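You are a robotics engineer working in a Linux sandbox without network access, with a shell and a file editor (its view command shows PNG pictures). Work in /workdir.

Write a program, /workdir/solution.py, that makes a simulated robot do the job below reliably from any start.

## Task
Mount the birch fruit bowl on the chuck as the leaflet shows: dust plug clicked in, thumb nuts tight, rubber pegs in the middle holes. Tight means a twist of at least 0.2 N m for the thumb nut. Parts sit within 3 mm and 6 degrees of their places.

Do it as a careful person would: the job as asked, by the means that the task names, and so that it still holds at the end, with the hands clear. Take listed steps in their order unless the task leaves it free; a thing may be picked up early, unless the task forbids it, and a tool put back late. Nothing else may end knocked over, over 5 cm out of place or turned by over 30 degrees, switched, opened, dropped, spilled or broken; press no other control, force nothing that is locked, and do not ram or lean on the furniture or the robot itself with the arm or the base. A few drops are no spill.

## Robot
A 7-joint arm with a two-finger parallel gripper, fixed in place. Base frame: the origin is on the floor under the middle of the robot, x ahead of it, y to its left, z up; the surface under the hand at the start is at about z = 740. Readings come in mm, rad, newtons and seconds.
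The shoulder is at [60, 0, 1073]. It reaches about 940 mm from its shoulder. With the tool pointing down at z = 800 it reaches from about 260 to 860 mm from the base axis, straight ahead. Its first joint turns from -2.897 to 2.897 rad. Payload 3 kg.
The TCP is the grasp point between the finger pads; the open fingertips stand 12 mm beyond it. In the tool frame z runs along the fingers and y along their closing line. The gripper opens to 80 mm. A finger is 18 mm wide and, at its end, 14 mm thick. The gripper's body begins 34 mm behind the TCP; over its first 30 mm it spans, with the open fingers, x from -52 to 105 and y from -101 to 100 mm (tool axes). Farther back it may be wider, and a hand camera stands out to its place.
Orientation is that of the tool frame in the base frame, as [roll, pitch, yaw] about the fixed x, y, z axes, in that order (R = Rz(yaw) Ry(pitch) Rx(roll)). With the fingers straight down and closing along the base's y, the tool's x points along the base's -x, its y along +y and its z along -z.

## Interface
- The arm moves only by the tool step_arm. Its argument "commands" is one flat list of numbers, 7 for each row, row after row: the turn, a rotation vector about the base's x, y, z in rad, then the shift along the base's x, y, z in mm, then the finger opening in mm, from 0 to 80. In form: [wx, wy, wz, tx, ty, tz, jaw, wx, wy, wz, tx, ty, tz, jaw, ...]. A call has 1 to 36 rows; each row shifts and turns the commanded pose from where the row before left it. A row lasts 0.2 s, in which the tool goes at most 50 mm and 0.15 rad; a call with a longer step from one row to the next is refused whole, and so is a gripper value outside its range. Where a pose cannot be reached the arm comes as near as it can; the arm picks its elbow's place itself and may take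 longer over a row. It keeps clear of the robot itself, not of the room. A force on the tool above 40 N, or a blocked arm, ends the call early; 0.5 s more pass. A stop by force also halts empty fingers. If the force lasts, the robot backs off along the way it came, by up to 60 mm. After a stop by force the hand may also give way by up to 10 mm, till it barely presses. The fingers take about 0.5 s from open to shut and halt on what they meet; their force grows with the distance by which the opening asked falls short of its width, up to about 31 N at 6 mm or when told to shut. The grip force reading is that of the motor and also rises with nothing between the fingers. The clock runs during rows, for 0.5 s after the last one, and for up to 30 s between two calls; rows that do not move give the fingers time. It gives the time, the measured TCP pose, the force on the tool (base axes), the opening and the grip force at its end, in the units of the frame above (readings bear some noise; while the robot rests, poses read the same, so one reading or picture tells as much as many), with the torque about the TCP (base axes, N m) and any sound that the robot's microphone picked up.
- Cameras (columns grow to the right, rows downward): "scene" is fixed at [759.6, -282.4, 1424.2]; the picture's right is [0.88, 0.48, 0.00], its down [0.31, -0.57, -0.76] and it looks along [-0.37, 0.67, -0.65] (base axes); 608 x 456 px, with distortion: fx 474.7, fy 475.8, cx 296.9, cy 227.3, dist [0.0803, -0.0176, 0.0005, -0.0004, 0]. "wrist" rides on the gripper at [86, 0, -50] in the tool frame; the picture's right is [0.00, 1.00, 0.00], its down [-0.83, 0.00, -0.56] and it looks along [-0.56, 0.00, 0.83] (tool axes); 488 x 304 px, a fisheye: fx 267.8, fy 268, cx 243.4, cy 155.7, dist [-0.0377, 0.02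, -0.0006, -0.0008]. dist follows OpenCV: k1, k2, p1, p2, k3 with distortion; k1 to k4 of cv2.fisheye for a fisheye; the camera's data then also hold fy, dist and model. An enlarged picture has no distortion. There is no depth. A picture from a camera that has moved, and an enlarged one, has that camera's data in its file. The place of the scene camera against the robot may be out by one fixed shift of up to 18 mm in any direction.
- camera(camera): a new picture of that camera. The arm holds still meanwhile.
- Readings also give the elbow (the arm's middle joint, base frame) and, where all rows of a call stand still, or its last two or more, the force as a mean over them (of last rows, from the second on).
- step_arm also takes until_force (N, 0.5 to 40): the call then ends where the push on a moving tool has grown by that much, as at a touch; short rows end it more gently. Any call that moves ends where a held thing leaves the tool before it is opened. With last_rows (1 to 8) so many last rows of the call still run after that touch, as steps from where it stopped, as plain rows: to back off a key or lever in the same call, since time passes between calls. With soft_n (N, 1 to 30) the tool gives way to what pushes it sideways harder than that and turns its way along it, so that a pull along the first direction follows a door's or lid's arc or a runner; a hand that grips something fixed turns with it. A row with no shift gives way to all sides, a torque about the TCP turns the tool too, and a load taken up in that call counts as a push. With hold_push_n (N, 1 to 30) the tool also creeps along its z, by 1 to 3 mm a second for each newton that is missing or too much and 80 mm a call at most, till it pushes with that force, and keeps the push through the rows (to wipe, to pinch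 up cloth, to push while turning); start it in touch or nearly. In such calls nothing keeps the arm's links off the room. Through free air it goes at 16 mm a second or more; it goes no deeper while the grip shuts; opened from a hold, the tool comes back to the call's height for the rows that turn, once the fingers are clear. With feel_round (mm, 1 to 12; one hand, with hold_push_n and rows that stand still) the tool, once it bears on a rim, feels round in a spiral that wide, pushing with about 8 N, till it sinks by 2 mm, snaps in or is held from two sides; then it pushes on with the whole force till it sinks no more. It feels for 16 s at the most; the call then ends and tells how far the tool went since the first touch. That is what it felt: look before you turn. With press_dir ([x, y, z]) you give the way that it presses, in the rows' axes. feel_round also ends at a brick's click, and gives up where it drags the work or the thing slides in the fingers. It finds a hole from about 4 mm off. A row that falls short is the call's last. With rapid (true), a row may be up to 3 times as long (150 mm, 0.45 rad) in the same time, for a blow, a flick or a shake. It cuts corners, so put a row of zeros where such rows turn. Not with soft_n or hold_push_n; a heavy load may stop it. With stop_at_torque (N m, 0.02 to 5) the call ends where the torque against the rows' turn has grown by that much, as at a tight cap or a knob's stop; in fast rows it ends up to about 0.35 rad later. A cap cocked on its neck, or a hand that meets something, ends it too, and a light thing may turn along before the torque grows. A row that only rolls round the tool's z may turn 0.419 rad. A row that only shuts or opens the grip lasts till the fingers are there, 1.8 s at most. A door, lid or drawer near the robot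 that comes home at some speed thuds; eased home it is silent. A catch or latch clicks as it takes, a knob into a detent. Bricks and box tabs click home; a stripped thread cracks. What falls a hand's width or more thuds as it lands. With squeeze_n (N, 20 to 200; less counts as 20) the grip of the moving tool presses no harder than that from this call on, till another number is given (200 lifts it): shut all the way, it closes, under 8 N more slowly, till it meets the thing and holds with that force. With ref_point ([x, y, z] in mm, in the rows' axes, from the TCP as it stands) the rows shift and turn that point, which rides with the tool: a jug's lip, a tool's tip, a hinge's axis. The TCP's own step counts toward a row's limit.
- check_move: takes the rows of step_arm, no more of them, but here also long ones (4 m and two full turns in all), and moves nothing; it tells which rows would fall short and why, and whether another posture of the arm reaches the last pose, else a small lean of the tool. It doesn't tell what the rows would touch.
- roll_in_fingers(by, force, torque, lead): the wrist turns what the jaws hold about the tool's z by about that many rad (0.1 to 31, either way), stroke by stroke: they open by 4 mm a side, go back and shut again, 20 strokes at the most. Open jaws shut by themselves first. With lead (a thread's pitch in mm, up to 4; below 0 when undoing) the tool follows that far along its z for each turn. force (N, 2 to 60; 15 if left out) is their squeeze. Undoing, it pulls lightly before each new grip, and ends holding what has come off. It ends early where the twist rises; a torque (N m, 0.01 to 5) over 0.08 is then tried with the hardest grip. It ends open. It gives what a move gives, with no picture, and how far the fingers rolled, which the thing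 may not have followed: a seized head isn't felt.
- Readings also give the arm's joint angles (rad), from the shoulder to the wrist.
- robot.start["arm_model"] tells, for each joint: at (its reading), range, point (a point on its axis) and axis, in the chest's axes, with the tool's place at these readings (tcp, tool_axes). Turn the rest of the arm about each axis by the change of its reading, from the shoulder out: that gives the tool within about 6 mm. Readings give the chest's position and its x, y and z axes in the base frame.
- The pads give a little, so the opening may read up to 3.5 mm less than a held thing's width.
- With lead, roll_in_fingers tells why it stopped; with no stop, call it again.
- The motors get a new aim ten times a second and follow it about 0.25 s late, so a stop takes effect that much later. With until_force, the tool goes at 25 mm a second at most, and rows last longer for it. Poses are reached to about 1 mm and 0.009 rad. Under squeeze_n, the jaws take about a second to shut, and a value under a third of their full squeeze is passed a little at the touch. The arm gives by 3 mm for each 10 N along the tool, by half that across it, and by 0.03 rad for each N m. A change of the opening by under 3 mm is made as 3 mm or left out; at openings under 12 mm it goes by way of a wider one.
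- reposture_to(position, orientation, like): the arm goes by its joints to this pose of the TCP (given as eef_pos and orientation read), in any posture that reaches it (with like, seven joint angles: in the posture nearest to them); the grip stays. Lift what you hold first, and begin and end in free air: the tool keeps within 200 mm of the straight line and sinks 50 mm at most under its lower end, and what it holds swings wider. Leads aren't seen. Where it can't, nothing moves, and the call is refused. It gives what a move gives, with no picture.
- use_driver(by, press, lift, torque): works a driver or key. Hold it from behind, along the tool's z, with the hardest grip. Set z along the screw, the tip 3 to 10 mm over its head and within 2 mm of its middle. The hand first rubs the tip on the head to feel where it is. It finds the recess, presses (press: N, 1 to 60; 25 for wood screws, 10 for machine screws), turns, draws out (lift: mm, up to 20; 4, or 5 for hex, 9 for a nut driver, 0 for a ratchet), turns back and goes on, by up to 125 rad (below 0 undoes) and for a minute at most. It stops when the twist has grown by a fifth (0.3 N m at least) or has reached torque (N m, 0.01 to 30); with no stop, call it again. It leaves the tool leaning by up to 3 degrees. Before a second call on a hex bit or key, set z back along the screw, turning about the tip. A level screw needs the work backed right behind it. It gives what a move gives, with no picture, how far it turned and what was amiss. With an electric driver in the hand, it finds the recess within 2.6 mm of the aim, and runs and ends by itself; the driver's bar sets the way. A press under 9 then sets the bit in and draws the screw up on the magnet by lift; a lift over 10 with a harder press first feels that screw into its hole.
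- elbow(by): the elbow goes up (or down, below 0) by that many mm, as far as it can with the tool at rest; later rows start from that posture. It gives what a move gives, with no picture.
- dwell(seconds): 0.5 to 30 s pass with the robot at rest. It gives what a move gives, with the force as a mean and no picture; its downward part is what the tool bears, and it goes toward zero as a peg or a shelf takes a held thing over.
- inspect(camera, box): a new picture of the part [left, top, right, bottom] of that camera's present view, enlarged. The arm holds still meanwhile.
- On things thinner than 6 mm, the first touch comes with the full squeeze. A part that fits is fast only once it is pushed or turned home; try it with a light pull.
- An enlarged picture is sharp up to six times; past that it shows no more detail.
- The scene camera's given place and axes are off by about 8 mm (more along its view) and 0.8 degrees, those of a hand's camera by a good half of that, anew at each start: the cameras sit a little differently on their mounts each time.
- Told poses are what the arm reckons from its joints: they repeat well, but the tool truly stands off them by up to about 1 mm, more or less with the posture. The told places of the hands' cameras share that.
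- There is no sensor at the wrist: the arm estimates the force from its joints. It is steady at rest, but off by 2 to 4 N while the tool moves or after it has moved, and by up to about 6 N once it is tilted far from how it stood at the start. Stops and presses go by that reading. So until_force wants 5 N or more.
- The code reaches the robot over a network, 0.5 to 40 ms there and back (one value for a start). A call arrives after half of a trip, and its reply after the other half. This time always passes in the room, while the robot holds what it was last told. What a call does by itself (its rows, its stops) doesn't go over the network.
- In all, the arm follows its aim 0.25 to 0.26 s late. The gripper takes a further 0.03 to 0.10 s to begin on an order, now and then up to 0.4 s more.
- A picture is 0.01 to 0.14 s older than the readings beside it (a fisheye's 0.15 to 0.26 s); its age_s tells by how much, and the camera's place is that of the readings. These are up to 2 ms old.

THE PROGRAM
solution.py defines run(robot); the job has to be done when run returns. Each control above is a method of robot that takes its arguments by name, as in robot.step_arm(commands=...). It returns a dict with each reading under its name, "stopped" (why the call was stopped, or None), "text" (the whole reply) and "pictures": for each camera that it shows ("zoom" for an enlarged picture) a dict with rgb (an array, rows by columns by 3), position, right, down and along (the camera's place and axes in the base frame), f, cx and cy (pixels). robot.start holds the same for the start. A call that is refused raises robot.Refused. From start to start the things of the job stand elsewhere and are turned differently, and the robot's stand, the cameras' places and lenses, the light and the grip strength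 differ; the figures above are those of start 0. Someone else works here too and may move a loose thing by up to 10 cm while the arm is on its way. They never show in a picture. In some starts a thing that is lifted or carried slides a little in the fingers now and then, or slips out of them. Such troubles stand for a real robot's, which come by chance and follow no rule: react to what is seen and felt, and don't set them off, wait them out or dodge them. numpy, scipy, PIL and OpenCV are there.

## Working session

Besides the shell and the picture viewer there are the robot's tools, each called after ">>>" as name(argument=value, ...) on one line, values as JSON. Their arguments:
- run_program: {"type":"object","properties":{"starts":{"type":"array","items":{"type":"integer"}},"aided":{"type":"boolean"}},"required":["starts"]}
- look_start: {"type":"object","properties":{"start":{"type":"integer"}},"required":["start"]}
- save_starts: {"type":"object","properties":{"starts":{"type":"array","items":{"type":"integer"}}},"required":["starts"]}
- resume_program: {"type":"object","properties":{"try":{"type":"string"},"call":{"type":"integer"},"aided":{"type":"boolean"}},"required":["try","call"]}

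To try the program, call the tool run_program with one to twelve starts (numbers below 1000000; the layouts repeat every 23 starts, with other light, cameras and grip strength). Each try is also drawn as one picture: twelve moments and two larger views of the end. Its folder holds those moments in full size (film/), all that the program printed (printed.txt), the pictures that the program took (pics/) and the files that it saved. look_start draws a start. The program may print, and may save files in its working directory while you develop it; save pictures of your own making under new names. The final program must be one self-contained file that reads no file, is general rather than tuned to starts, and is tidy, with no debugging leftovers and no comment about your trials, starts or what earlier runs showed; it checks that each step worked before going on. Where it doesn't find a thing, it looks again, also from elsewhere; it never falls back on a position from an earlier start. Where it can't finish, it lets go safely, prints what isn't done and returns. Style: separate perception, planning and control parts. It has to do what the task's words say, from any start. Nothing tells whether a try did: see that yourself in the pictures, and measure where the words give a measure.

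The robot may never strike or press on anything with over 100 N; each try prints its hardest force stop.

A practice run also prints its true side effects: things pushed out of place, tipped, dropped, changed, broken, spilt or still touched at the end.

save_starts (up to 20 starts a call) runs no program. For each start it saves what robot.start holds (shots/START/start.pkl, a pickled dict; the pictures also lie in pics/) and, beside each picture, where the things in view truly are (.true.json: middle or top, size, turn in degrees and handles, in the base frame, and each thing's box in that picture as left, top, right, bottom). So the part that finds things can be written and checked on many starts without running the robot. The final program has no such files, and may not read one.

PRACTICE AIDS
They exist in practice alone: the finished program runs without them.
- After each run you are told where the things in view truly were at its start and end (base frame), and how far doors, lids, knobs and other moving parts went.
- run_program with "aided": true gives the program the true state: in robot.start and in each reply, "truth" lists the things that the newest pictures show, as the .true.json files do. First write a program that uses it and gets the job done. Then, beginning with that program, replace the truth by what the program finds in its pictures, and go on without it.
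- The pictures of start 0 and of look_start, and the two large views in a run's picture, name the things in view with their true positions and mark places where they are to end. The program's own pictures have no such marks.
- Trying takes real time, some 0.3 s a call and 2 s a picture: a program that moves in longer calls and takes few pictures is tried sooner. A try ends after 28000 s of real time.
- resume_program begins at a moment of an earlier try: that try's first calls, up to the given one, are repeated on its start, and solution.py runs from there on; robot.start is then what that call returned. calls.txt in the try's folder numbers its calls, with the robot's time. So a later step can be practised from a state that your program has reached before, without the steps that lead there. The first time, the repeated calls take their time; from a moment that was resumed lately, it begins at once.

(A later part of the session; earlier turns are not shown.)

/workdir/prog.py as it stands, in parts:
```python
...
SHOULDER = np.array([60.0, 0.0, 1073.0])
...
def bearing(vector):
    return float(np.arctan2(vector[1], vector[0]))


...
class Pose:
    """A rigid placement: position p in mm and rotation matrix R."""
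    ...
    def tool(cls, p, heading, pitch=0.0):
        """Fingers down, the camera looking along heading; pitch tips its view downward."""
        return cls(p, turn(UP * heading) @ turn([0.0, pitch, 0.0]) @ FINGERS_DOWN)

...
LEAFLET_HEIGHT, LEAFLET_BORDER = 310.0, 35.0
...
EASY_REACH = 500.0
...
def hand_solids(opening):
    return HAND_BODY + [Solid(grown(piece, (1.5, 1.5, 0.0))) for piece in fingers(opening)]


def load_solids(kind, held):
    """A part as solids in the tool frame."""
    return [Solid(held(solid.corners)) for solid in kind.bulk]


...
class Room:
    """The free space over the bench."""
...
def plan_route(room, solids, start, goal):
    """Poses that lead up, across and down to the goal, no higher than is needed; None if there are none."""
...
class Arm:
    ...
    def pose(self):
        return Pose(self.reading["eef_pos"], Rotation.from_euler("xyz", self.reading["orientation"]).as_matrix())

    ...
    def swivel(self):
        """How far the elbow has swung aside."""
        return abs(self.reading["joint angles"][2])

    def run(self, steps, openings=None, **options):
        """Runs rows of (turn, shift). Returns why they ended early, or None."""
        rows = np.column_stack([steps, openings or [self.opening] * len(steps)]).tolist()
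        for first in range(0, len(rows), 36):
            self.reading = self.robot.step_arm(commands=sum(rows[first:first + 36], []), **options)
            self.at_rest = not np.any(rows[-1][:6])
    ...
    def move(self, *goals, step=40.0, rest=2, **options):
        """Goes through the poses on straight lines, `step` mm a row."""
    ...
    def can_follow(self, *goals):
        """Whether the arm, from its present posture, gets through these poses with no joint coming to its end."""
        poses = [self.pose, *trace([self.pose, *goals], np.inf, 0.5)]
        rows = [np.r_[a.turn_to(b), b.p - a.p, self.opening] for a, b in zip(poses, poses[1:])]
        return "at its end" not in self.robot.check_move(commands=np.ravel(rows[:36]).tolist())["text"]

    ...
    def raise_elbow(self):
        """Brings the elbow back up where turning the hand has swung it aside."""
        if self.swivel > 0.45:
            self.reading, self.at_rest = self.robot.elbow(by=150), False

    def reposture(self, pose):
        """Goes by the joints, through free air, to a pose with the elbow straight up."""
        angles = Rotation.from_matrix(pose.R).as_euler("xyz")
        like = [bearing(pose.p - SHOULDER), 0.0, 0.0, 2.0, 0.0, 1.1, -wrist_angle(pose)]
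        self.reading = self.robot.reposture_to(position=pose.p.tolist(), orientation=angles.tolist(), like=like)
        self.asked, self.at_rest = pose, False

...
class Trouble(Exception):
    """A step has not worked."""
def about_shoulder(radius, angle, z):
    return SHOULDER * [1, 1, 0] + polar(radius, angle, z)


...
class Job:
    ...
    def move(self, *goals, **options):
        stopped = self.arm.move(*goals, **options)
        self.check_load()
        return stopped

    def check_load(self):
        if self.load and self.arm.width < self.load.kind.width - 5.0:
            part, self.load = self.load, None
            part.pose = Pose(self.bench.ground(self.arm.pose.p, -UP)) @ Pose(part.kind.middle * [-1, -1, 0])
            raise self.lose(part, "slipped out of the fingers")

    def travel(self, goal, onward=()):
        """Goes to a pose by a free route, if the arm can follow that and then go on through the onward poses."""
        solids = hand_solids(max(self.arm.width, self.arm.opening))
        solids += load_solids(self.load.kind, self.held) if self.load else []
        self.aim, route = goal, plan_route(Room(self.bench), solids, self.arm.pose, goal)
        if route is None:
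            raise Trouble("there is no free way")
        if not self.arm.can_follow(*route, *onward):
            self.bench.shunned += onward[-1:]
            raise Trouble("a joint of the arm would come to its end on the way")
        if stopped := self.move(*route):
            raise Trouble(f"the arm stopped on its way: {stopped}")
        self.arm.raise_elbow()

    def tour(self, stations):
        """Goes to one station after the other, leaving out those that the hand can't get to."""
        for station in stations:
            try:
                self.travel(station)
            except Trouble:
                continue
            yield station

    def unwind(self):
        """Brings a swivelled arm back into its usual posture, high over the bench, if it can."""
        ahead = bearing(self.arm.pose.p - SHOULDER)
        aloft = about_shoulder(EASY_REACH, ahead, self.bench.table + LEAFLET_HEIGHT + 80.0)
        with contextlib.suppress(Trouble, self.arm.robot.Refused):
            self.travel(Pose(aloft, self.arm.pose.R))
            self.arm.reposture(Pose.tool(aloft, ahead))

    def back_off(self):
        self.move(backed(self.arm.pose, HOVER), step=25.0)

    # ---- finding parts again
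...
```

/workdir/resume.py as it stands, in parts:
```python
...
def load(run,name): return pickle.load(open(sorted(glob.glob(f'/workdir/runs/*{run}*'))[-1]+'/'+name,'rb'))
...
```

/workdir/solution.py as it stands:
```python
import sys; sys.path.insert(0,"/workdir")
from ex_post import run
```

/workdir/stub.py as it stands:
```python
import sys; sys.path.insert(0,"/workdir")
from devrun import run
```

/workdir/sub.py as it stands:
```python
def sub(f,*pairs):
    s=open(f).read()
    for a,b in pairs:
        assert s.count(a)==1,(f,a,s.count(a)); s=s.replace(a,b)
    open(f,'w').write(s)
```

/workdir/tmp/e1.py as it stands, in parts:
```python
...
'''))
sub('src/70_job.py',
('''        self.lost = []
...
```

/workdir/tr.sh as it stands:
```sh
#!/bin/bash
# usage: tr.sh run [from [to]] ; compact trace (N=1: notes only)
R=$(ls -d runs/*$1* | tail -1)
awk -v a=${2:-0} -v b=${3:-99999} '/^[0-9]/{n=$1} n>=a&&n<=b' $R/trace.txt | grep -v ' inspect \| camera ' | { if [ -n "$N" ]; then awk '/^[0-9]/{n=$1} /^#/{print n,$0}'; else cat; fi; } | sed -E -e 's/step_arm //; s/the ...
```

```bash
cd /workdir; python3 - <<'E'
from sub import sub
s=open('src/70_job.py').read()
a=s.index('    def travel('); b=s.index('    def tour(')
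s=s[:a]+'''    def route_to(self, goal, onward=()):
        """A free route to a pose, if the arm can follow it and then go on through the onward poses; else None."""
        solids = hand_solids(max(self.arm.width, self.arm.opening))
        solids += load_solids(self.load.kind, self.held) if self.load else []
        route = plan_route(Room(self.bench), solids, self.arm.pose, goal)
        return route if route and self.arm.can_follow(*route, *onward) else None

    def travel(self, goal, onward=()):
        self.aim, route = goal, self.route_to(goal, onward)
        if route is None and max(self.arm.swivel, self.arm.twist) > 0.45:
            self.unwind()
            route = self.route_to(goal, onward)
        if route is None:
            self.bench.shunned += onward[-1:]
            raise Trouble("there is no free way that the arm can follow")
        if stopped := self.move(*route):
            raise Trouble(f"the arm stopped on its way: {stopped}")
        self.arm.raise_elbow()

'''+s[b:]
a=s.index('    def unwind('); b=s.index('    def back_off(')
s=s[:a]+'''    def unwind(self):
        """Brings the arm back into its usual posture, high over the bench, if it can."""
        ahead = bearing(self.arm.pose.p - SHOULDER)
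        aloft = about_shoulder(EASY_REACH, ahead, self.bench.table + LEAFLET_HEIGHT + 80.0)
        route = self.route_to(Pose(aloft, self.arm.pose.R))
        if route and not self.move(*route):
            with contextlib.suppress(self.arm.robot.Refused):
                self.arm.reposture(Pose.tool(aloft, ahead))
            self.check_load()

'''+s[b:]
open('src/70_job.py','w').write(s)
sub('src/60_arm.py',('''        """How far the elbow has swung aside."""
        return abs(self.reading["joint angles"][2])
''','''        """How far the elbow has swung aside."""
        return abs(self.reading["joint angles"][2])

    @property
    def twist(self):
        """How far the forearm has rolled."""
        return abs(self.reading["joint angles"][4])
'''))
E
./build.sh; sed -n '/def route_to/,/def back_off/p' prog.py
```

```text
    def route_to(self, goal, onward=()):
        """A free route to a pose, if the arm can follow it and then go on through the onward poses; else None."""
        solids = hand_solids(max(self.arm.width, self.arm.opening))
        solids += load_solids(self.load.kind, self.held) if self.load else []
        route = plan_route(Room(self.bench), solids, self.arm.pose, goal)
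        return route if route and self.arm.can_follow(*route, *onward) else None

    def travel(self, goal, onward=()):
        self.aim, route = goal, self.route_to(goal, onward)
        if route is None and max(self.arm.swivel, self.arm.twist) > 0.45:
            self.unwind()
            route = self.route_to(goal, onward)
        if route is None:
            self.bench.shunned += onward[-1:]
            raise Trouble("there is no free way that the arm can follow")
        if stopped := self.move(*route):
            raise Trouble(f"the arm stopped on its way: {stopped}")
        self.arm.raise_elbow()

    def tour(self, stations):
        """Goes to one station after the other, leaving out those that the hand can't get to."""
        for station in stations:
            try:
                self.travel(station)
            except Trouble:
                continue
            yield station

    def unwind(self):
        """Brings the arm back into its usual posture, high over the bench, if it can."""
        ahead = bearing(self.arm.pose.p - SHOULDER)
        aloft = about_shoulder(EASY_REACH, ahead, self.bench.table + LEAFLET_HEIGHT + 80.0)
        route = self.route_to(Pose(aloft, self.arm.pose.R))
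        if route and not self.move(*route):
            with contextlib.suppress(self.arm.robot.Refused):
                self.arm.reposture(Pose.tool(aloft, ahead))
            self.check_load()

    def back_off(self):
```

```bash
cd /workdir; cp stub.py solution.py; cat sm.sh
```

```text
#!/bin/bash
# summary of runs: sm.sh 032
for R in runs/*$1*; do python3 - $R <<'P'
import sys,re
T=open(sys.argv[1]+'/trace.txt').read().split('\n'); o=[]
def col(tag,f): return [f(l) for l in T if l.startswith('# '+tag)]
ins={}
for l in T:
    if l.startswith('# LOWER'): low=float(l.split()[-1])
    if l.startswith('# INSERT'): k=l.split()[3]; ins.setdefault(k,[]).append(f"{low:.0f}>{float(l.split()[-1]):.0f}" if low>1.5 else '.')
held=[float(re.search(r'(\d\.\d\d)/',l)[1]) for l in T if l.startswith('# HELD')]
slid=[l[7:].replace('  ',' ') for l in T if l.startswith('# HELD') and ('NONE' in l or max(abs(float(x)) for x in re.search(r'\[(.*?)\]',l)[1].split())>2)]
fs=[float(re.search(r'(\d\.\d\d)/',l)[1]) for l in T if l.startswith('# SIGHT') and 'False' in l]
ts=[float(re.search(r'(\d\.\d\d)/',l)[1]) for l in T if l.startswith('# SIGHT') and 'True' in l]
print(sys.argv[1][-3:],col('MAP',lambda l:l.split('missing')[1].replace(', ','')[:9]),'aside',sum(l.endswith('aside') for l in T),'false',len(fs),max(fs,default=0),'true',min(ts,default=0),'held',min(held,default=0),' '.join(k+':'+' '.join(v).replace('. ','.') for k,v in ins.items()),*slid,*[l for l in T if l.startswith('# TRUTH') and not l.endswith(' 0') and 'leaflet' not in l])
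P
done
```

>>> run_program(starts=[138,139,140,141,142,143,144,145,146,147,148,149])

```text
start 138: the program ran to its end; ended at 1116 s after 637 calls; force stops 0; side effects: none; picture: runs/046_start138/film.png
truly, at the start (base frame, mm): jaw plate middle [215.0, 478.0, 750.0], turned 142.0 degrees; jaw plate middle [372.0, 646.0, 750.0], turned 118.0 degrees; jaw plate middle [245.0, 802.0, 750.0], turned -105.0 degrees; jaw plate middle [80.0, 637.0, 750.0], turned -83.0 degrees; rubber peg middle [643.0, 127.0, 761.0], turned -45.0 degrees; rubber peg middle [676.0, 95.0, 761.0], turned -45.0 degrees; rubber peg middle [679.0, 163.0, 761.0], turned -45.0 degrees; rubber peg middle [711.0, 130.0, 761.0], turned -45.0 degrees; rubber peg middle [714.0, 198.0, 761.0], turned -45.0 degrees; rubber peg middle [747.0, 165.0, 761.0], turned -45.0 degrees; rubber peg middle [750.0, 233.0, 761.0], turned -45.0 degrees; rubber peg middle [782.0, 201.0, 761.0], turned -45.0 degrees; birch fruit bowl middle [607.0, 319.0, 772.0], turned -24.0 degrees; dust plug middle [306.0, 394.0, 753.0], turned -93.0 degrees; thumb nut middle [368.0, 302.0, 752.0], turned -28.0 degrees; thumb nut middle [405.0, 209.0, 752.0], turned -158.0 degrees
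truly, at the end (base frame, mm): jaw plate middle [495.0, 452.0, 832.0], turned 0.0 degrees; jaw plate middle [424.0, 523.0, 832.0], turned 90.0 degrees; jaw plate middle [424.0, 382.0, 832.0], turned -90.0 degrees; jaw plate middle [353.0, 452.0, 832.0], turned -180.0 degrees; rubber peg middle [384.0, 357.0, 836.0], turned 0.0 degrees; rubber peg middle [328.0, 413.0, 836.0], turned 22.0 degrees; rubber peg middle [464.0, 357.0, 836.0], turned -22.0 degrees; rubber peg middle [328.0, 492.0, 836.0], turned -48.0 degrees; rubber peg middle [520.0, 412.0, 836.0], turned -46.0 degrees; rubber peg middle [385.0, 548.0, 836.0], turned 45.0 degrees; rubber peg middle [520.0, 492.0, 836.0], turned -1.0 degrees; rubber peg middle [464.0, 548.0, 836.0], turned 22.0 degrees; birch fruit bowl middle [425.0, 452.0, 862.0], turned -115.0 degrees; chuck leaflet middle [609.0, 740.0, 873.0], turned -43.0 degrees
[133] Trouble: a jaw plate is no longer where it was seen.
[382] Trouble: a thumb nut slipped out of the fingers.
[596] Trouble: a fruit bowl slipped out of the fingers.
[635] The bowl is mounted.

start 139: the program ran to its end; ended at 968 s after 573 calls; force stops 0; side effects: none; picture: runs/046_start139/film.png
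truly, at the start (base frame, mm): jaw plate middle [263.0, 417.0, 750.0], turned 162.0 degrees; jaw plate middle [432.0, 568.0, 750.0], turned -40.0 degrees; jaw plate middle [312.0, 725.0, 750.0], turned 32.0 degrees; jaw plate middle [147.0, 581.0, 750.0], turned -30.0 degrees; rubber peg middle [714.0, 57.0, 761.0], turned -45.0 degrees; rubber peg middle [747.0, 24.0, 761.0], turned -45.0 degrees; rubber peg middle [750.0, 92.0, 761.0], turned -45.0 degrees; rubber peg middle [782.0, 59.0, 761.0], turned -45.0 degrees; rubber peg middle [785.0, 127.0, 761.0], turned -45.0 degrees; rubber peg middle [817.0, 95.0, 761.0], turned -45.0 degrees; rubber peg middle [820.0, 163.0, 761.0], turned -45.0 degrees; rubber peg middle [853.0, 130.0, 761.0], turned -45.0 degrees; birch fruit bowl middle [705.0, 286.0, 772.0], turned -57.0 degrees; dust plug middle [369.0, 245.0, 753.0], turned -55.0 degrees; thumb nut middle [542.0, 216.0, 752.0], turned 103.0 degrees; thumb nut middle [594.0, 171.0, 752.0], turned -42.0 degrees
truly, at the end (base frame, mm): jaw plate middle [495.0, 452.0, 832.0], turned 90.0 degrees; jaw plate middle [565.0, 382.0, 832.0], turned 0.0 degrees; jaw plate middle [495.0, 311.0, 832.0], turned -90.0 degrees; jaw plate middle [424.0, 382.0, 832.0], turned 180.0 degrees; rubber peg middle [400.0, 342.0, 836.0], turned -23.0 degrees; rubber peg middle [456.0, 286.0, 836.0], turned -90.0 degrees; rubber peg middle [400.0, 421.0, 836.0], turned 0.0 degrees; rubber peg middle [535.0, 286.0, 836.0], turned -90.0 degrees; rubber peg middle [455.0, 477.0, 836.0], turned 0.0 degrees; rubber peg middle [591.0, 342.0, 836.0], turned -2.0 degrees; rubber peg middle [535.0, 477.0, 836.0], turned -23.0 degrees; rubber peg middle [591.0, 421.0, 836.0], turned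 -154.0 degrees; birch fruit bowl middle [496.0, 382.0, 862.0], turned -12.0 degrees; chuck leaflet middle [797.0, 537.0, 873.0], turned -47.0 degrees
[358] Trouble: a thumb nut slipped out of the fingers.
[571] The bowl is mounted.

start 140: the program ran to its end; ended at 1073 s after 631 calls; force stops 0; side effects: none; picture: runs/046_start140/film.png
truly, at the start (base frame, mm): jaw plate middle [223.0, 448.0, 750.0], turned -42.0 degrees; jaw plate middle [326.0, 734.0, 750.0], turned -132.0 degrees; jaw plate middle [143.0, 809.0, 750.0], turned -46.0 degrees; jaw plate middle [42.0, 640.0, 750.0], turned -111.0 degrees; rubber peg middle [608.0, 163.0, 761.0], turned -45.0 degrees; rubber peg middle [641.0, 130.0, 761.0], turned -45.0 degrees; rubber peg middle [643.0, 198.0, 761.0], turned -45.0 degrees; rubber peg middle [676.0, 165.0, 761.0], turned -45.0 degrees; rubber peg middle [679.0, 233.0, 761.0], turned -45.0 degrees; rubber peg middle [711.0, 201.0, 761.0], turned -45.0 degrees; rubber peg middle [714.0, 269.0, 761.0], turned -45.0 degrees; rubber peg middle [747.0, 236.0, 761.0], turned -45.0 degrees; birch fruit bowl middle [555.0, 443.0, 772.0], turned -21.0 degrees; dust plug middle [308.0, 365.0, 753.0], turned -45.0 degrees; thumb nut middle [401.0, 326.0, 752.0], turned -48.0 degrees; thumb nut middle [355.0, 394.0, 752.0], turned 130.0 degrees
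truly, at the end (base frame, mm): jaw plate middle [460.0, 488.0, 832.0], turned 0.0 degrees; jaw plate middle [389.0, 559.0, 832.0], turned 90.0 degrees; jaw plate middle [389.0, 417.0, 832.0], turned -90.0 degrees; jaw plate middle [318.0, 488.0, 832.0], turned -180.0 degrees; rubber peg middle [350.0, 393.0, 836.0], turned -24.0 degrees; rubber peg middle [294.0, 448.0, 836.0], turned 45.0 degrees; rubber peg middle [429.0, 392.0, 836.0], turned -90.0 degrees; rubber peg middle [293.0, 527.0, 836.0], turned 46.0 degrees; rubber peg middle [485.0, 448.0, 836.0], turned -45.0 degrees; rubber peg middle [350.0, 583.0, 836.0], turned 45.0 degrees; rubber peg middle [485.0, 527.0, 836.0], turned -45.0 degrees; rubber peg middle [429.0, 583.0, 836.0], turned 22.0 degrees; birch fruit bowl middle [389.0, 488.0, 862.0], turned -88.0 degrees; chuck leaflet middle [704.0, 648.0, 873.0], turned -41.0 degrees
[205] Trouble: a jaw plate slipped out of the fingers.
[629] The bowl is mounted.

start 141: the program ran to its end; ended at 991 s after 601 calls; force stops 0; side effects: none; picture: runs/046_start141/film.png
truly, at the start (base frame, mm): jaw plate middle [289.0, 398.0, 750.0], turned -139.0 degrees; jaw plate middle [351.0, 661.0, 750.0], turned -131.0 degrees; jaw plate middle [263.0, 847.0, 750.0], turned -31.0 degrees; jaw plate middle [148.0, 604.0, 750.0], turned -7.0 degrees; rubber peg middle [643.0, 127.0, 761.0], turned -45.0 degrees; rubber peg middle [676.0, 95.0, 761.0], turned -45.0 degrees; rubber peg middle [679.0, 163.0, 761.0], turned -45.0 degrees; rubber peg middle [711.0, 130.0, 761.0], turned -45.0 degrees; rubber peg middle [714.0, 198.0, 761.0], turned -45.0 degrees; rubber peg middle [747.0, 165.0, 761.0], turned -45.0 degrees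; rubber peg middle [750.0, 233.0, 761.0], turned -45.0 degrees; rubber peg middle [782.0, 201.0, 761.0], turned -45.0 degrees; birch fruit bowl middle [586.0, 304.0, 772.0], turned -53.0 degrees; dust plug middle [340.0, 259.0, 753.0], turned 46.0 degrees; thumb nut middle [401.0, 317.0, 752.0], turned -30.0 degrees; thumb nut middle [397.0, 250.0, 752.0], turned -31.0 degrees
truly, at the end (base frame, mm): jaw plate middle [495.0, 453.0, 832.0], turned 0.0 degrees; jaw plate middle [425.0, 523.0, 832.0], turned 90.0 degrees; jaw plate middle [424.0, 382.0, 832.0], turned -90.0 degrees; jaw plate middle [354.0, 453.0, 832.0], turned 180.0 degrees; rubber peg middle [385.0, 357.0, 836.0], turned -1.0 degrees; rubber peg middle [329.0, 413.0, 836.0], turned 23.0 degrees; rubber peg middle [464.0, 356.0, 836.0], turned -90.0 degrees; rubber peg middle [329.0, 492.0, 836.0], turned -45.0 degrees; rubber peg middle [520.0, 413.0, 836.0], turned -45.0 degrees; rubber peg middle [385.0, 548.0, 836.0], turned -45.0 degrees; rubber peg middle [520.0, 492.0, 836.0], turned 0.0 degrees; rubber peg middle [464.0, 548.0, 836.0], turned 22.0 degrees; birch fruit bowl middle [425.0, 452.0, 862.0], turned -99.0 degrees; chuck leaflet middle [683.0, 649.0, 873.0], turned -44.0 degrees
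[599] The bowl is mounted.

start 142: the program ran to its end; ended at 1044 s after 566 calls; force stops 0; side effects: none; picture: runs/046_start142/film.png
truly, at the start (base frame, mm): jaw plate middle [416.0, 62.0, 750.0], turned 61.0 degrees; jaw plate middle [659.0, 162.0, 750.0], turned 77.0 degrees; jaw plate middle [718.0, 334.0, 750.0], turned 111.0 degrees; jaw plate middle [462.0, 296.0, 750.0], turned -5.0 degrees; rubber peg middle [495.0, -415.0, 761.0], turned -90.0 degrees; rubber peg middle [495.0, -461.0, 761.0], turned -90.0 degrees; rubber peg middle [545.0, -415.0, 761.0], turned -90.0 degrees; rubber peg middle [545.0, -461.0, 761.0], turned -90.0 degrees; rubber peg middle [595.0, -415.0, 761.0], turned -90.0 degrees; rubber peg middle [595.0, -461.0, 761.0], turned -90.0 degrees; rubber peg middle [645.0, -415.0, 761.0], turned -90.0 degrees; rubber peg middle [645.0, -461.0, 761.0], turned -90.0 degrees; birch fruit bowl middle [609.0, -194.0, 772.0], turned -87.0 degrees; dust plug middle [404.0, -121.0, 753.0], turned -46.0 degrees; thumb nut middle [382.0, -173.0, 752.0], turned -90.0 degrees; thumb nut middle [474.0, -159.0, 752.0], turned -95.0 degrees
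truly, at the end (base frame, mm): jaw plate middle [620.0, 20.0, 832.0], turned 45.0 degrees; jaw plate middle [620.0, -80.0, 832.0], turned -45.0 degrees; jaw plate middle [520.0, 20.0, 832.0], turned 135.0 degrees; jaw plate middle [520.0, -80.0, 832.0], turned -135.0 degrees; rubber peg middle [474.0, 9.0, 836.0], turned -67.0 degrees; rubber peg middle [474.0, -69.0, 836.0], turned -135.0 degrees; rubber peg middle [530.0, 65.0, 836.0], turned -44.0 degrees; rubber peg middle [530.0, -125.0, 836.0], turned -135.0 degrees; rubber peg middle [609.0, 65.0, 836.0], turned -45.0 degrees; rubber peg middle [610.0, -125.0, 836.0], turned -45.0 degrees; rubber peg middle [665.0, 9.0, 836.0], turned -67.0 degrees; rubber peg middle [666.0, -70.0, 836.0], turned -45.0 degrees; birch fruit bowl middle [570.0, -30.0, 862.0], turned -19.0 degrees
[564] The bowl is mounted.

start 143: the program ran to its end; ended at 1060 s after 635 calls; force stops 0; side effects: none; picture: runs/046_start143/film.png
truly, at the start (base frame, mm): jaw plate middle [252.0, 442.0, 750.0], turned 109.0 degrees; jaw plate middle [452.0, 535.0, 750.0], turned 36.0 degrees; jaw plate middle [287.0, 727.0, 750.0], turned 18.0 degrees; jaw plate middle [78.0, 563.0, 750.0], turned -174.0 degrees; rubber peg middle [643.0, 57.0, 761.0], turned -45.0 degrees; rubber peg middle [676.0, 24.0, 761.0], turned -45.0 degrees; rubber peg middle [679.0, 92.0, 761.0], turned -45.0 degrees; rubber peg middle [711.0, 59.0, 761.0], turned -45.0 degrees; rubber peg middle [714.0, 127.0, 761.0], turned -45.0 degrees; rubber peg middle [747.0, 95.0, 761.0], turned -45.0 degrees; rubber peg middle [750.0, 163.0, 761.0], turned -45.0 degrees; rubber peg middle [782.0, 130.0, 761.0], turned -45.0 degrees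; birch fruit bowl middle [611.0, 236.0, 772.0], turned -48.0 degrees; dust plug middle [284.0, 295.0, 753.0], turned 92.0 degrees; thumb nut middle [402.0, 279.0, 752.0], turned -34.0 degrees; thumb nut middle [362.0, 335.0, 752.0], turned 34.0 degrees
truly, at the end (base frame, mm): jaw plate middle [495.0, 382.0, 832.0], turned 0.0 degrees; jaw plate middle [424.0, 453.0, 832.0], turned 90.0 degrees; jaw plate middle [354.0, 382.0, 832.0], turned 180.0 degrees; jaw plate middle [424.0, 311.0, 832.0], turned -90.0 degrees; rubber peg middle [384.0, 286.0, 836.0], turned -23.0 degrees; rubber peg middle [329.0, 342.0, 836.0], turned -68.0 degrees; rubber peg middle [464.0, 286.0, 836.0], turned -48.0 degrees; rubber peg middle [329.0, 422.0, 836.0], turned 45.0 degrees; rubber peg middle [519.0, 342.0, 836.0], turned -90.0 degrees; rubber peg middle [385.0, 477.0, 836.0], turned 48.0 degrees; rubber peg middle [520.0, 421.0, 836.0], turned 0.0 degrees; rubber peg middle [464.0, 477.0, 836.0], turned 23.0 degrees; birch fruit bowl middle [425.0, 382.0, 862.0], turned -71.0 degrees; chuck leaflet middle [680.0, 588.0, 873.0], turned -43.0 degrees
[593] Trouble: a fruit bowl slipped out of the fingers.
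[633] The bowl is mounted.

start 144: the program ran to its end; ended at 997 s after 574 calls; force stops 0; side effects: none; picture: runs/046_start144/film.png
truly, at the start (base frame, mm): jaw plate middle [349.0, 150.0, 750.0], turned -151.0 degrees; jaw plate middle [558.0, 191.0, 750.0], turned -74.0 degrees; jaw plate middle [690.0, 395.0, 750.0], turned -127.0 degrees; jaw plate middle [488.0, 380.0, 750.0], turned 171.0 degrees; rubber peg middle [445.0, -365.0, 761.0], turned -90.0 degrees; rubber peg middle [445.0, -411.0, 761.0], turned -90.0 degrees; rubber peg middle [495.0, -365.0, 761.0], turned -90.0 degrees; rubber peg middle [495.0, -411.0, 761.0], turned -90.0 degrees; rubber peg middle [545.0, -365.0, 761.0], turned -90.0 degrees; rubber peg middle [545.0, -411.0, 761.0], turned -90.0 degrees; rubber peg middle [595.0, -365.0, 761.0], turned -90.0 degrees; rubber peg middle [595.0, -411.0, 761.0], turned -90.0 degrees; birch fruit bowl middle [584.0, -227.0, 772.0], turned -89.0 degrees; dust plug middle [322.0, 7.0, 753.0], turned -95.0 degrees; thumb nut middle [402.0, -6.0, 752.0], turned 158.0 degrees; thumb nut middle [448.0, -118.0, 752.0], turned -80.0 degrees
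truly, at the end (base frame, mm): jaw plate middle [570.0, -30.0, 832.0], turned -45.0 degrees; jaw plate middle [570.0, 70.0, 832.0], turned 45.0 degrees; jaw plate middle [470.0, -30.0, 832.0], turned -135.0 degrees; jaw plate middle [470.0, 70.0, 832.0], turned 135.0 degrees; rubber peg middle [424.0, -19.0, 836.0], turned -67.0 degrees; rubber peg middle [424.0, 59.0, 836.0], turned -21.0 degrees; rubber peg middle [480.0, -76.0, 836.0], turned -136.0 degrees; rubber peg middle [480.0, 115.0, 836.0], turned 0.0 degrees; rubber peg middle [559.0, -76.0, 836.0], turned -135.0 degrees; rubber peg middle [559.0, 115.0, 836.0], turned 1.0 degrees; rubber peg middle [615.0, -20.0, 836.0], turned -134.0 degrees; rubber peg middle [615.0, 59.0, 836.0], turned -22.0 degrees; birch fruit bowl middle [519.0, 20.0, 862.0], turned -67.0 degrees; chuck leaflet middle [827.0, 37.0, 873.0], turned -100.0 degrees
[572] The bowl is mounted.

start 145: the program ran to its end; ended at 1001 s after 611 calls; force stops 0; side effects: none; picture: runs/046_start145/film.png
truly, at the start (base frame, mm): jaw plate middle [274.0, 550.0, 750.0], turned 133.0 degrees; jaw plate middle [480.0, 704.0, 750.0], turned 143.0 degrees; jaw plate middle [320.0, 812.0, 750.0], turned -88.0 degrees; jaw plate middle [133.0, 673.0, 750.0], turned 31.0 degrees; rubber peg middle [750.0, 163.0, 761.0], turned -45.0 degrees; rubber peg middle [782.0, 130.0, 761.0], turned -45.0 degrees; rubber peg middle [785.0, 198.0, 761.0], turned -45.0 degrees; rubber peg middle [817.0, 165.0, 761.0], turned -45.0 degrees; rubber peg middle [820.0, 233.0, 761.0], turned -45.0 degrees; rubber peg middle [853.0, 201.0, 761.0], turned -45.0 degrees; rubber peg middle [856.0, 269.0, 761.0], turned -45.0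 degrees; rubber peg middle [888.0, 236.0, 761.0], turned -45.0 degrees; birch fruit bowl middle [705.0, 343.0, 772.0], turned -47.0 degrees; dust plug middle [345.0, 392.0, 753.0], turned -48.0 degrees; thumb nut middle [530.0, 367.0, 752.0], turned -39.0 degrees; thumb nut middle [507.0, 275.0, 752.0], turned 145.0 degrees
truly, at the end (base frame, mm): jaw plate middle [601.0, 488.0, 832.0], turned 0.0 degrees; jaw plate middle [530.0, 559.0, 832.0], turned 90.0 degrees; jaw plate middle [460.0, 488.0, 832.0], turned -180.0 degrees; jaw plate middle [530.0, 417.0, 832.0], turned -90.0 degrees; rubber peg middle [491.0, 393.0, 836.0], turned -23.0 degrees; rubber peg middle [435.0, 448.0, 836.0], turned 23.0 degrees; rubber peg middle [570.0, 392.0, 836.0], turned -45.0 degrees; rubber peg middle [626.0, 527.0, 836.0], turned -68.0 degrees; rubber peg middle [435.0, 527.0, 836.0], turned -112.0 degrees; rubber peg middle [570.0, 584.0, 836.0], turned 93.0 degrees; rubber peg middle [626.0, 448.0, 836.0], turned 112.0 degrees; rubber peg middle [491.0, 584.0, 836.0], turned -90.0 degrees; birch fruit bowl middle [530.0, 489.0, 862.0], turned -92.0 degrees; chuck leaflet middle [800.0, 595.0, 873.0], turned -38.0 degrees
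[609] The bowl is mounted.

start 146: the program ran to its end; ended at 970 s after 584 calls; force stops 0; side effects: none; picture: runs/046_start146/film.png
truly, at the start (base frame, mm): jaw plate middle [256.0, 420.0, 750.0], turned 39.0 degrees; jaw plate middle [401.0, 549.0, 750.0], turned 152.0 degrees; jaw plate middle [317.0, 768.0, 750.0], turned 5.0 degrees; jaw plate middle [153.0, 617.0, 750.0], turned 40.0 degrees; rubber peg middle [679.0, 92.0, 761.0], turned -45.0 degrees; rubber peg middle [711.0, 59.0, 761.0], turned -45.0 degrees; rubber peg middle [714.0, 127.0, 761.0], turned -45.0 degrees; rubber peg middle [747.0, 95.0, 761.0], turned -45.0 degrees; rubber peg middle [750.0, 163.0, 761.0], turned -45.0 degrees; rubber peg middle [782.0, 130.0, 761.0], turned -45.0 degrees; rubber peg middle [785.0, 198.0, 761.0], turned -45.0 degrees; rubber peg middle [817.0, 165.0, 761.0], turned -45.0 degrees; birch fruit bowl middle [650.0, 304.0, 772.0], turned -40.0 degrees; dust plug middle [358.0, 295.0, 753.0], turned 170.0 degrees; thumb nut middle [418.0, 242.0, 752.0], turned -45.0 degrees; thumb nut middle [480.0, 228.0, 752.0], turned -122.0 degrees
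truly, at the end (base frame, mm): jaw plate middle [530.0, 417.0, 832.0], turned 0.0 degrees; jaw plate middle [459.0, 488.0, 832.0], turned 90.0 degrees; jaw plate middle [460.0, 346.0, 832.0], turned -90.0 degrees; jaw plate middle [389.0, 417.0, 832.0], turned -179.0 degrees; rubber peg middle [420.0, 321.0, 836.0], turned -22.0 degrees; rubber peg middle [364.0, 377.0, 836.0], turned 23.0 degrees; rubber peg middle [499.0, 321.0, 836.0], turned -23.0 degrees; rubber peg middle [364.0, 456.0, 836.0], turned 46.0 degrees; rubber peg middle [555.0, 378.0, 836.0], turned 0.0 degrees; rubber peg middle [420.0, 513.0, 836.0], turned 45.0 degrees; rubber peg middle [555.0, 457.0, 836.0], turned -23.0 degrees; rubber peg middle [499.0, 512.0, 836.0], turned 22.0 degrees; birch fruit bowl middle [460.0, 416.0, 862.0], turned -108.0 degrees; chuck leaflet middle [714.0, 613.0, 873.0], turned -33.0 degrees
[118] Trouble: the fingers did not shut on a dust plug.
[121] Trouble: a dust plug is no longer where it was seen.
[582] The bowl is mounted.

start 147: the program ran to its end; ended at 1014 s after 603 calls; force stops 0; side effects: none; picture: runs/046_start147/film.png
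truly, at the start (base frame, mm): jaw plate middle [277.0, 467.0, 750.0], turned 52.0 degrees; jaw plate middle [447.0, 643.0, 750.0], turned -139.0 degrees; jaw plate middle [334.0, 791.0, 750.0], turned -56.0 degrees; jaw plate middle [147.0, 633.0, 750.0], turned -136.0 degrees; rubber peg middle [714.0, 127.0, 761.0], turned -45.0 degrees; rubber peg middle [747.0, 95.0, 761.0], turned -45.0 degrees; rubber peg middle [750.0, 163.0, 761.0], turned -45.0 degrees; rubber peg middle [782.0, 130.0, 761.0], turned -45.0 degrees; rubber peg middle [785.0, 198.0, 761.0], turned -45.0 degrees; rubber peg middle [817.0, 165.0, 761.0], turned -45.0 degrees; rubber peg middle [820.0, 233.0, 761.0], turned -45.0 degrees; rubber peg middle [853.0, 201.0, 761.0], turned -45.0 degrees; birch fruit bowl middle [618.0, 357.0, 772.0], turned -39.0 degrees; dust plug middle [416.0, 399.0, 753.0], turned 68.0 degrees; thumb nut middle [454.0, 247.0, 752.0], turned -48.0 degrees; thumb nut middle [433.0, 206.0, 752.0], turned -52.0 degrees
truly, at the end (base frame, mm): jaw plate middle [566.0, 453.0, 832.0], turned 0.0 degrees; jaw plate middle [495.0, 523.0, 832.0], turned 90.0 degrees; jaw plate middle [424.0, 453.0, 832.0], turned 180.0 degrees; jaw plate middle [495.0, 382.0, 832.0], turned -90.0 degrees; rubber peg middle [456.0, 356.0, 836.0], turned -23.0 degrees; rubber peg middle [399.0, 413.0, 836.0], turned 22.0 degrees; rubber peg middle [534.0, 357.0, 836.0], turned -23.0 degrees; rubber peg middle [399.0, 493.0, 836.0], turned -48.0 degrees; rubber peg middle [590.0, 413.0, 836.0], turned 0.0 degrees; rubber peg middle [455.0, 547.0, 836.0], turned -45.0 degrees; rubber peg middle [590.0, 492.0, 836.0], turned 23.0 degrees; rubber peg middle [534.0, 548.0, 836.0],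 turned -158.0 degrees; birch fruit bowl middle [494.0, 452.0, 862.0], turned 74.0 degrees; chuck leaflet middle [711.0, 706.0, 873.0], turned -49.0 degrees
[161] Trouble: a jaw plate slipped out of the fingers.
[601] The bowl is mounted.

start 148: the program ran to its end; ended at 1022 s after 615 calls; force stops 0; side effects: none; picture: runs/046_start148/film.png
truly, at the start (base frame, mm): jaw plate middle [385.0, 49.0, 750.0], turned 83.0 degrees; jaw plate middle [598.0, 72.0, 750.0], turned 81.0 degrees; jaw plate middle [704.0, 335.0, 750.0], turned -59.0 degrees; jaw plate middle [384.0, 235.0, 750.0], turned -7.0 degrees; rubber peg middle [445.0, -465.0, 761.0], turned -90.0 degrees; rubber peg middle [445.0, -511.0, 761.0], turned -90.0 degrees; rubber peg middle [495.0, -465.0, 761.0], turned -90.0 degrees; rubber peg middle [495.0, -511.0, 761.0], turned -90.0 degrees; rubber peg middle [545.0, -465.0, 761.0], turned -90.0 degrees; rubber peg middle [545.0, -511.0, 761.0], turned -90.0 degrees; rubber peg middle [595.0, -465.0, 761.0], turned -90.0 degrees; rubber peg middle [595.0, -511.0, 761.0], turned -90.0 degrees; birch fruit bowl middle [586.0, -305.0, 772.0], turned -83.0 degrees; dust plug middle [350.0, -201.0, 753.0], turned -174.0 degrees; thumb nut middle [419.0, -101.0, 752.0], turned -60.0 degrees; thumb nut middle [375.0, -258.0, 752.0], turned -103.0 degrees
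truly, at the end (base frame, mm): jaw plate middle [570.0, -30.0, 832.0], turned 45.0 degrees; jaw plate middle [570.0, -130.0, 832.0], turned -45.0 degrees; jaw plate middle [470.0, -30.0, 832.0], turned 135.0 degrees; jaw plate middle [470.0, -130.0, 832.0], turned -135.0 degrees; rubber peg middle [424.0, -40.0, 836.0], turned -68.0 degrees; rubber peg middle [481.0, 16.0, 836.0], turned -1.0 degrees; rubber peg middle [424.0, -120.0, 836.0], turned -68.0 degrees; rubber peg middle [480.0, -176.0, 836.0], turned -46.0 degrees; rubber peg middle [560.0, 15.0, 836.0], turned -72.0 degrees; rubber peg middle [560.0, -176.0, 836.0], turned -45.0 degrees; rubber peg middle [615.0, -41.0, 836.0], turned -23.0 degrees; rubber peg middle [616.0, -119.0, 836.0], turned -45.0 degrees; birch fruit bowl middle [519.0, -81.0, 862.0], turned -39.0 degrees; chuck leaflet middle [847.0, -120.0, 873.0], turned -94.0 degrees
[613] The bowl is mounted.

start 149: the program ran to its end; ended at 1270 s after 686 calls; force stops 0; side effects: none; picture: runs/046_start149/film.png
truly, at the start (base frame, mm): jaw plate middle [175.0, 430.0, 750.0], turned 44.0 degrees; jaw plate middle [317.0, 626.0, 750.0], turned -58.0 degrees; jaw plate middle [204.0, 847.0, 750.0], turned -55.0 degrees; jaw plate middle [44.0, 650.0, 750.0], turned 170.0 degrees; rubber peg middle [573.0, 127.0, 761.0], turned -45.0 degrees; rubber peg middle [605.0, 95.0, 761.0], turned -45.0 degrees; rubber peg middle [608.0, 163.0, 761.0], turned -45.0 degrees; rubber peg middle [641.0, 130.0, 761.0], turned -45.0 degrees; rubber peg middle [643.0, 198.0, 761.0], turned -45.0 degrees; rubber peg middle [676.0, 165.0, 761.0], turned -45.0 degrees; rubber peg middle [679.0, 233.0, 761.0], turned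 -45.0 degrees; rubber peg middle [711.0, 201.0, 761.0], turned -45.0 degrees; birch fruit bowl middle [502.0, 328.0, 772.0], turned -57.0 degrees; dust plug middle [284.0, 252.0, 753.0], turned -27.0 degrees; thumb nut middle [298.0, 374.0, 752.0], turned -104.0 degrees; thumb nut middle [353.0, 237.0, 752.0], turned 161.0 degrees
truly, at the end (base frame, mm): jaw plate middle [354.0, 523.0, 832.0], turned 90.0 degrees; jaw plate middle [353.0, 382.0, 832.0], turned -90.0 degrees; jaw plate middle [283.0, 452.0, 832.0], turned 180.0 degrees; jaw plate middle [424.0, 452.0, 832.0], turned -1.0 degrees; rubber peg middle [314.0, 357.0, 836.0], turned 0.0 degrees; rubber peg middle [258.0, 412.0, 836.0], turned 45.0 degrees; rubber peg middle [393.0, 356.0, 836.0], turned -90.0 degrees; rubber peg middle [258.0, 492.0, 836.0], turned -45.0 degrees; rubber peg middle [449.0, 412.0, 836.0], turned -1.0 degrees; rubber peg middle [314.0, 548.0, 836.0], turned -45.0 degrees; rubber peg middle [450.0, 491.0, 836.0], turned -23.0 degrees; rubber peg middle [394.0, 548.0, 836.0], turned 23.0 degrees; birch fruit bowl middle [354.0, 452.0, 862.0], turned -103.0 degrees; chuck leaflet middle [604.0, 687.0, 873.0], turned -50.0 degrees
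[136] Trouble: a thumb nut is no longer where it was seen.
[170] Trouble: a jaw plate can't be taken as it lies.
[215] Trouble: a jaw plate can't be taken where it seems to lie.
[262] Trouble: there is no free way that the arm can follow.
[684] The bowl is mounted.
```

```bash
cd /workdir; ./sm.sh 046; W=170 ./tr.sh 046_start138 586 604;  W=170 ./tr.sh 046_start143 583 600
```

```text
138 [' [00000] '] aside 2 false 23 0.4 true 0.55 held 0.73 plug:. plate:9>2 8>1 22>-0 9>1 nut:7>-1 7>-1 .. peg:.7>-0 .6>-1 ...6>0 bowl:.
139 [' [00000] '] aside 0 false 39 0.34 true 0.76 held 0.82 plug:. plate:...21>-0 nut:7>-1 8>-1 .. peg:8>1 .6>-0 .6>0 .7>0 . bowl:.
140 [' [00000] '] aside 2 false 39 0.28 true 0.79 held 0.71 plug:. plate:8>-0 8>0 22>1 23>8 . nut:.... peg:7>0 .....5>-1 . bowl:.
141 [' [00000] '] aside 2 false 46 0.34 true 0.78 held 0.63 plug:. plate:.12>1 9>1 . nut:7>-2 7>-1 .. peg:....7>-0 .6>0 2>2 bowl:.
142 [' [00000] '] aside 2 false 15 0.28 true 0.8 held 0.76 plug:2>-2 plate:.8>0 .9>0 nut:7>-0 ... peg:.6>-0 ...6>0 .7>-0 bowl:.
143 [' [00000] '] aside 3 false 32 0.33 true 0.76 held 0.57 plug:. plate:10>2 8>0 .8>1 nut:.7>-1 .. peg:4>-0 ..7>-1 7>-1 ... bowl:.
144 [' [00000] '] aside 2 false 6 0.41 true 0.77 held 0.72 plug:. plate:7>1 9>1 9>0 . nut:6>-2 7>-1 .. peg:...7>1 7>0 7>1 .6>-0 bowl:.
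145 [' [00000] '] aside 2 false 56 0.4 true 0.78 held 0.77 plug:. plate:.22>8 8>0 9>1 8>0 nut:.... peg:6>-0 ...6>0 6>0 .7>0 bowl:.
146 [' [00000] '] aside 0 false 44 0.32 true 0.8 held 0.76 plug:. plate:..7>-1 . nut:7>-1 7>-1 .8>-0 peg:.7>-1 ...... bowl:.
147 [' [00000] '] aside 1 false 48 0.41 true 0.77 held 0.8 plug:. plate:9>1 ..9>1 nut:.... peg:.6>-0 .6>0 .... bowl:.
148 [' [00000] '] aside 2 false 49 0.38 true 0.77 held 0.77 plug:. plate:9>1 .8>0 8>1 nut:7>-1 ... peg:......6>-0 . bowl:.
149 [' [00000] '] aside 5 false 72 0.4 true 0.59 held 0.72 plug:3>-1 plate:.... nut:7>-1 7>-0 8>-0 8>-0 peg:8>0 ..5>-1 7>-0 ..7>-1 bowl:.
# CHUCK 0.73/0.56x1 [ 0.49 0.83 -0.25] 4
# PLACED rubber peg 1.00/1.00x3 [ 0.15 0.38 -0.21] lean 17 top 0.31
# CHUCK 0.74/0.75x1 [ 0.53 0.81 -0.19] 3
# PLACED rubber peg 1.00/1.00x3 [-0.45 -0. -0.27] lean 15 top 0.41
# CHUCK 0.94/0.71x1 [ 0.44 0.43 -0.28] 3
# PLACED rubber peg 0.97/1.00x3 [-0.06 0.82 -0.14] lean 9 top 0.78
# NEXT fruit bowl [610. 318. 797.] 0.0 
589 check_move 13r every row is in reach
590 13r d=[154.4,-30.1,-75.7] j=66 -> t 1070.9 [608.7,317.4,858.3] F [-0.3,-0.9,0.2] w 66.4 0.0 
# SIGHT fruit bowl True [606.61 318.69 798.99] 0.0 1.00/1.00x1
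# PLAN c1 pitch 0.00 w 1.3 -> 0.00 w 0.5 lean 0.00 out 0 to [424. 452. 895.]
592 8r d=[-2.1,1.3,-53.3] j=66 {'until_force': 7.0} -> t 1074.3 [606.8,318.0,804.5] F [-1.0,0.3,-0.4] w 66.4 0.0 
593 6r d=[0.0,0.0,0.0] j=0 -> t 1076.4 [606.7,317.9,804.6] F [-1.5,0.3,-0.6] w 49.5 33.8 
594 3r d=[-0.1,0.8,12.4] j=0 -> t 1077.5 [607.3,319.2,816.8] F [-1.8,0.1,-2.8] w 49.5 34.1 
595 check_move 4r every row is in reach
596 13r d=[-183.4,132.7,111.9] j=0 -> t 1078.7 [607.2,319.4,909.9] F [-0.1,0.0,-0.2] w 0.0 23.3 ['stopped in row 3: the held thing left the tool; the commanded pose is no
# PRINT Trouble: a fruit bowl slipped out of the fingers.
597 check_move 6r every row is in reach
598 15r d=[-82.4,-48.9,63.8] j=0 -> t 1082.3 [525.3,270.3,973.4] F [0.4,1.4,0.5] w 0.0 23.1 
# SIGHT fruit bowl True [605.75 321.29 798.23] 0.0 1.00/1.00x1
# CHUCK 0.91/0.50x1 [ 0.64 -0.02 0.94] -3
# PLACED rubber peg 0.97/1.00x3 [-0.43 1.32 -1.1 ] lean 59 top 1.74
# CHUCK 0.88/0.66x1 [-0.07 0.97 0.59] -6
# PLACED rubber peg 1.00/1.00x3 [ 0.6 -0.26 0.28] lean 65 top 0.85
# CHUCK 0.93/0.55x1 [0.64 0.43 0.81] -3
# PLACED rubber peg 1.00/0.33x3 [-0.11 0.02 0.09] lean 5 top 0.1
# CHUCK 0.90/0.72x1 [-0.54 1.11 0.45] -6
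# PLACED rubber peg 1.00/1.00x3 [ 0.66 -0.27 0.22] lean 57 top 0.84
583 check_move 13r every row is in reach
584 13r d=[295.7,-90.1,-79.2] j=66 -> t 1010.9 [612.1,235.6,856.5] F [-0.2,-1.5,-0.9] w 66.2 0.0 
# SIGHT fruit bowl True [610.1 236.4 797.69] 0.0 0.96/1.00x1
586 check_move 13r every row is in reach
587 18r d=[-2.0,0.8,2.2] j=66 -> t 1015.4 [611.1,236.8,858.5] F [-0.6,0.2,-1.8] w 66.2 0.0 
# SIGHT fruit bowl True [609.83 236.3 797.42] 0.0 0.99/1.00x1
# PLAN c1 pitch 0.00 w 1.4 -> 0.00 w 0.2 lean 0.00 out 0 to [424. 382. 894.]
589 8r d=[-1.3,-0.5,-55.1] j=66 {'until_force': 7.0} -> t 1018.9 [609.3,236.6,803.9] F [-0.1,-0.8,-0.5] w 66.2 0.1 
590 6r d=[0.0,0.0,0.0] j=0 -> t 1021.1 [609.3,236.6,804.0] F [-1.0,-1.3,1.8] w 49.5 25.0 
591 2r d=[0.5,-0.3,11.4] j=0 -> t 1022.0 [610.3,235.9,815.2] F [-0.1,0.4,-2.4] w 49.5 25.6 
592 check_move 4r every row is in reach
593 13r d=[-186.7,145.6,112.1] j=0 -> t 1023.3 [609.9,236.0,925.3] F [-0.8,-0.2,-2.2] w 0.0 19.5 ['stopped in row 4: the held thing left the tool; the commanded pose is n
# PRINT Trouble: a fruit bowl slipped out of the fingers.
594 check_move 6r every row is in reach
595 16r d=[-95.2,-42.4,50.3] j=0 -> t 1027.1 [514.1,193.2,974.8] F [-1.3,-1.7,0.9] w 0.0 19.9 
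# SIGHT fruit bowl True [590.79 228.92 797.15] 0.0 1.00/1.00x1
# CHUCK 0.89/0.37x1 [0.12 0.38 1.43] 2
# PLACED rubber peg 0.94/1.00x3 [-0.09 1.54 -1.4 ] lean 77 top 2.02
# CHUCK 0.92/0.62x1 [-0.52 0.91 0.51] -1
# PLACED rubber peg 1.00/1.00x3 [-0.08 -0.4 -0.95] lean 83 top 0.93
600 check_move 4r every row is in reach
```

```bash
cd /workdir; N=1 ./tr.sh 046_start149 100 300 | grep -v 'SIGHT.*False\|CHUCK\|PLACED\|HELD' | cut -c1-140 | head -60; grep -n 'would fall\|reposture' runs/046_start*/trace.txt | cut -c1-190
```

```text
105 # SIGHT jaw plate True [198.13 853.46 752.24] 0.0 0.88/0.91x1
105 # MAP mount [0.39 0.67 2.11] [-3. -0. 2.] chuck [353.19 452.27 821.28] 0.0038 missing [0,0,0,0,0] fixtures 15
105 # NEXT dust plug [284. 251. 759.] 0.0 
109 # SIGHT dust plug True [283.56 253.09 759.59] 0.0 0.98/1.00x1
109 # PLAN c4 pitch 0.00 w 0.2 -> 0.00 w -0.3 lean 0.00 out 0 to [353. 452. 839.]
118 # LOWER short 2.7
119 # INSERT dust plug short -1.3
132 # NEXT thumb nut [297. 374. 760.] 0.0 aside
135 # PRINT Trouble: a thumb nut is no longer where it was seen.
138 # SIGHT thumb nut True [272.27 313.32 759.62] 0.0 0.90/1.00x1
138 # NEXT thumb nut [272. 313. 760.] 0.0 aside
142 # SIGHT thumb nut True [272. 313.46 759.56] 0.0 0.92/1.00x1
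142 # PLAN c4 pitch 0.15 w 0.3 -> 0.15 w 0.3 lean 0.00 out 0 to [379. 178. 766.]
150 # LOWER short 2.8
152 # SIGHT thumb nut True [378.28 178.43 759.48] 0.0 0.91/1.00x1
152 # NEXT jaw plate [169. 425. 753.] 0.0 
155 # SIGHT jaw plate True [170.02 425.19 756.06] 0.0 0.98/0.96x1
155 # PLAN c2 pitch 0.00 w -0.6 -> 0.00 w 0.5 lean 0.00 out 0 to [353. 517. 843.]
164 # LOWER short 1.1
164 # INSERT jaw plate short 1.1
166 # NEXT jaw plate [311. 636. 751.] 0.0 
169 # SIGHT jaw plate True [314.55 627.53 739.1 ] 0.0 0.59/0.98x14
169 # PRINT Trouble: a jaw plate can't be taken as it lies.
169 # NEXT jaw plate [ 48. 649. 753.] 0.0 
172 # SIGHT jaw plate True [ 49.07 648.42 755.84] 0.0 0.99/0.96x1
172 # PLAN c2 pitch 0.00 w 1.4 -> 0.00 w -0.9 lean 0.00 out 0 to [418. 453. 843.]
181 # LOWER short 0.4
181 # INSERT jaw plate short 0.4
183 # NEXT jaw plate [198. 853. 752.] 0.0 aside
187 # SIGHT jaw plate True [199.02 851.47 755.37] 0.0 0.99/0.91x1
190 # SIGHT jaw plate True [199.14 851.48 755.32] 0.0 0.99/0.85x1
190 # PLAN c56 pitch 0.85 w 2.3 -> 0.85 w 1.3 lean 0.00 out 0 to [119. 644. 764.]
198 # LOWER short 2.9
200 # SIGHT jaw plate True [123.46 642.55 755.31] 0.0 0.99/0.79x1
200 # NEXT jaw plate [123. 643. 755.] 0.0 
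203 # SIGHT jaw plate True [123.46 642.96 755.05] 0.0 0.99/1.00x1
203 # PLAN c2 pitch 0.00 w -0.3 -> 0.00 w -1.1 lean 0.00 out 0 to [288. 452. 843.]
212 # LOWER short 0.5
212 # INSERT jaw plate short 0.5
214 # NEXT NONE aside
214 # PRINT Trouble: a jaw plate can't be taken where it seems to lie.
260 # SIGHT jaw plate True [313.64 631.35 754.57] 0.0 0.94/1.00x1
260 # NEXT jaw plate [314. 631. 755.] 0.0 
260 # PRINT Trouble: there is no free way that the arm can follow.
260 # NEXT jaw plate [314. 631. 755.] 0.0 aside
266 # SIGHT jaw plate True [313.19 631.19 755.83] 0.0 0.67/0.93x14
266 # PLAN c35 pitch 0.30 w -2.2 -> 0.30 w -0.6 lean 0.00 out 25 to [167. 641. 763.]
274 # LOWER short 3.2
276 # SIGHT jaw plate True [168.81 642.6 755.9 ] 0.01 0.82/0.97x1
276 # NEXT jaw plate [169. 643. 756.] 0.01 
281 # SIGHT jaw plate True [168.77 642.7 755.44] 0.01 0.98/1.00x1
281 # PLAN c3 pitch 0.00 w 2.5 -> 0.01 w 0.7 lean 0.00 out 0 to [353. 388. 843.]
290 # LOWER short 0.8
290 # INSERT jaw plate short 0.8
292 # NEXT thumb nut [354. 237. 760.] 0.0 
295 # SIGHT thumb nut True [353.02 237.48 759.67] 0.0 0.96/1.00x1
295 # PLAN c3 pitch 0.00 w 0.4 -> 0.00 w 0.4 lean 0.00 out 0 to [353. 490. 862.]
runs/046_start143/trace.txt:542:396 reposture_to {'position': [384.1797692135986, 380.667147561512, 1128.0758702817373], 'orientation': [-3.141592653589793, 0.0, -2.2762240621438457], 'like'
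runs/046_start148/trace.txt:245:161 reposture_to {'position': [379.7564676046295, -384.39016822105316, 1129.245286324705], 'orientation': [3.141592653589793, 0.0, 2.2646608701269146], 'like'
```

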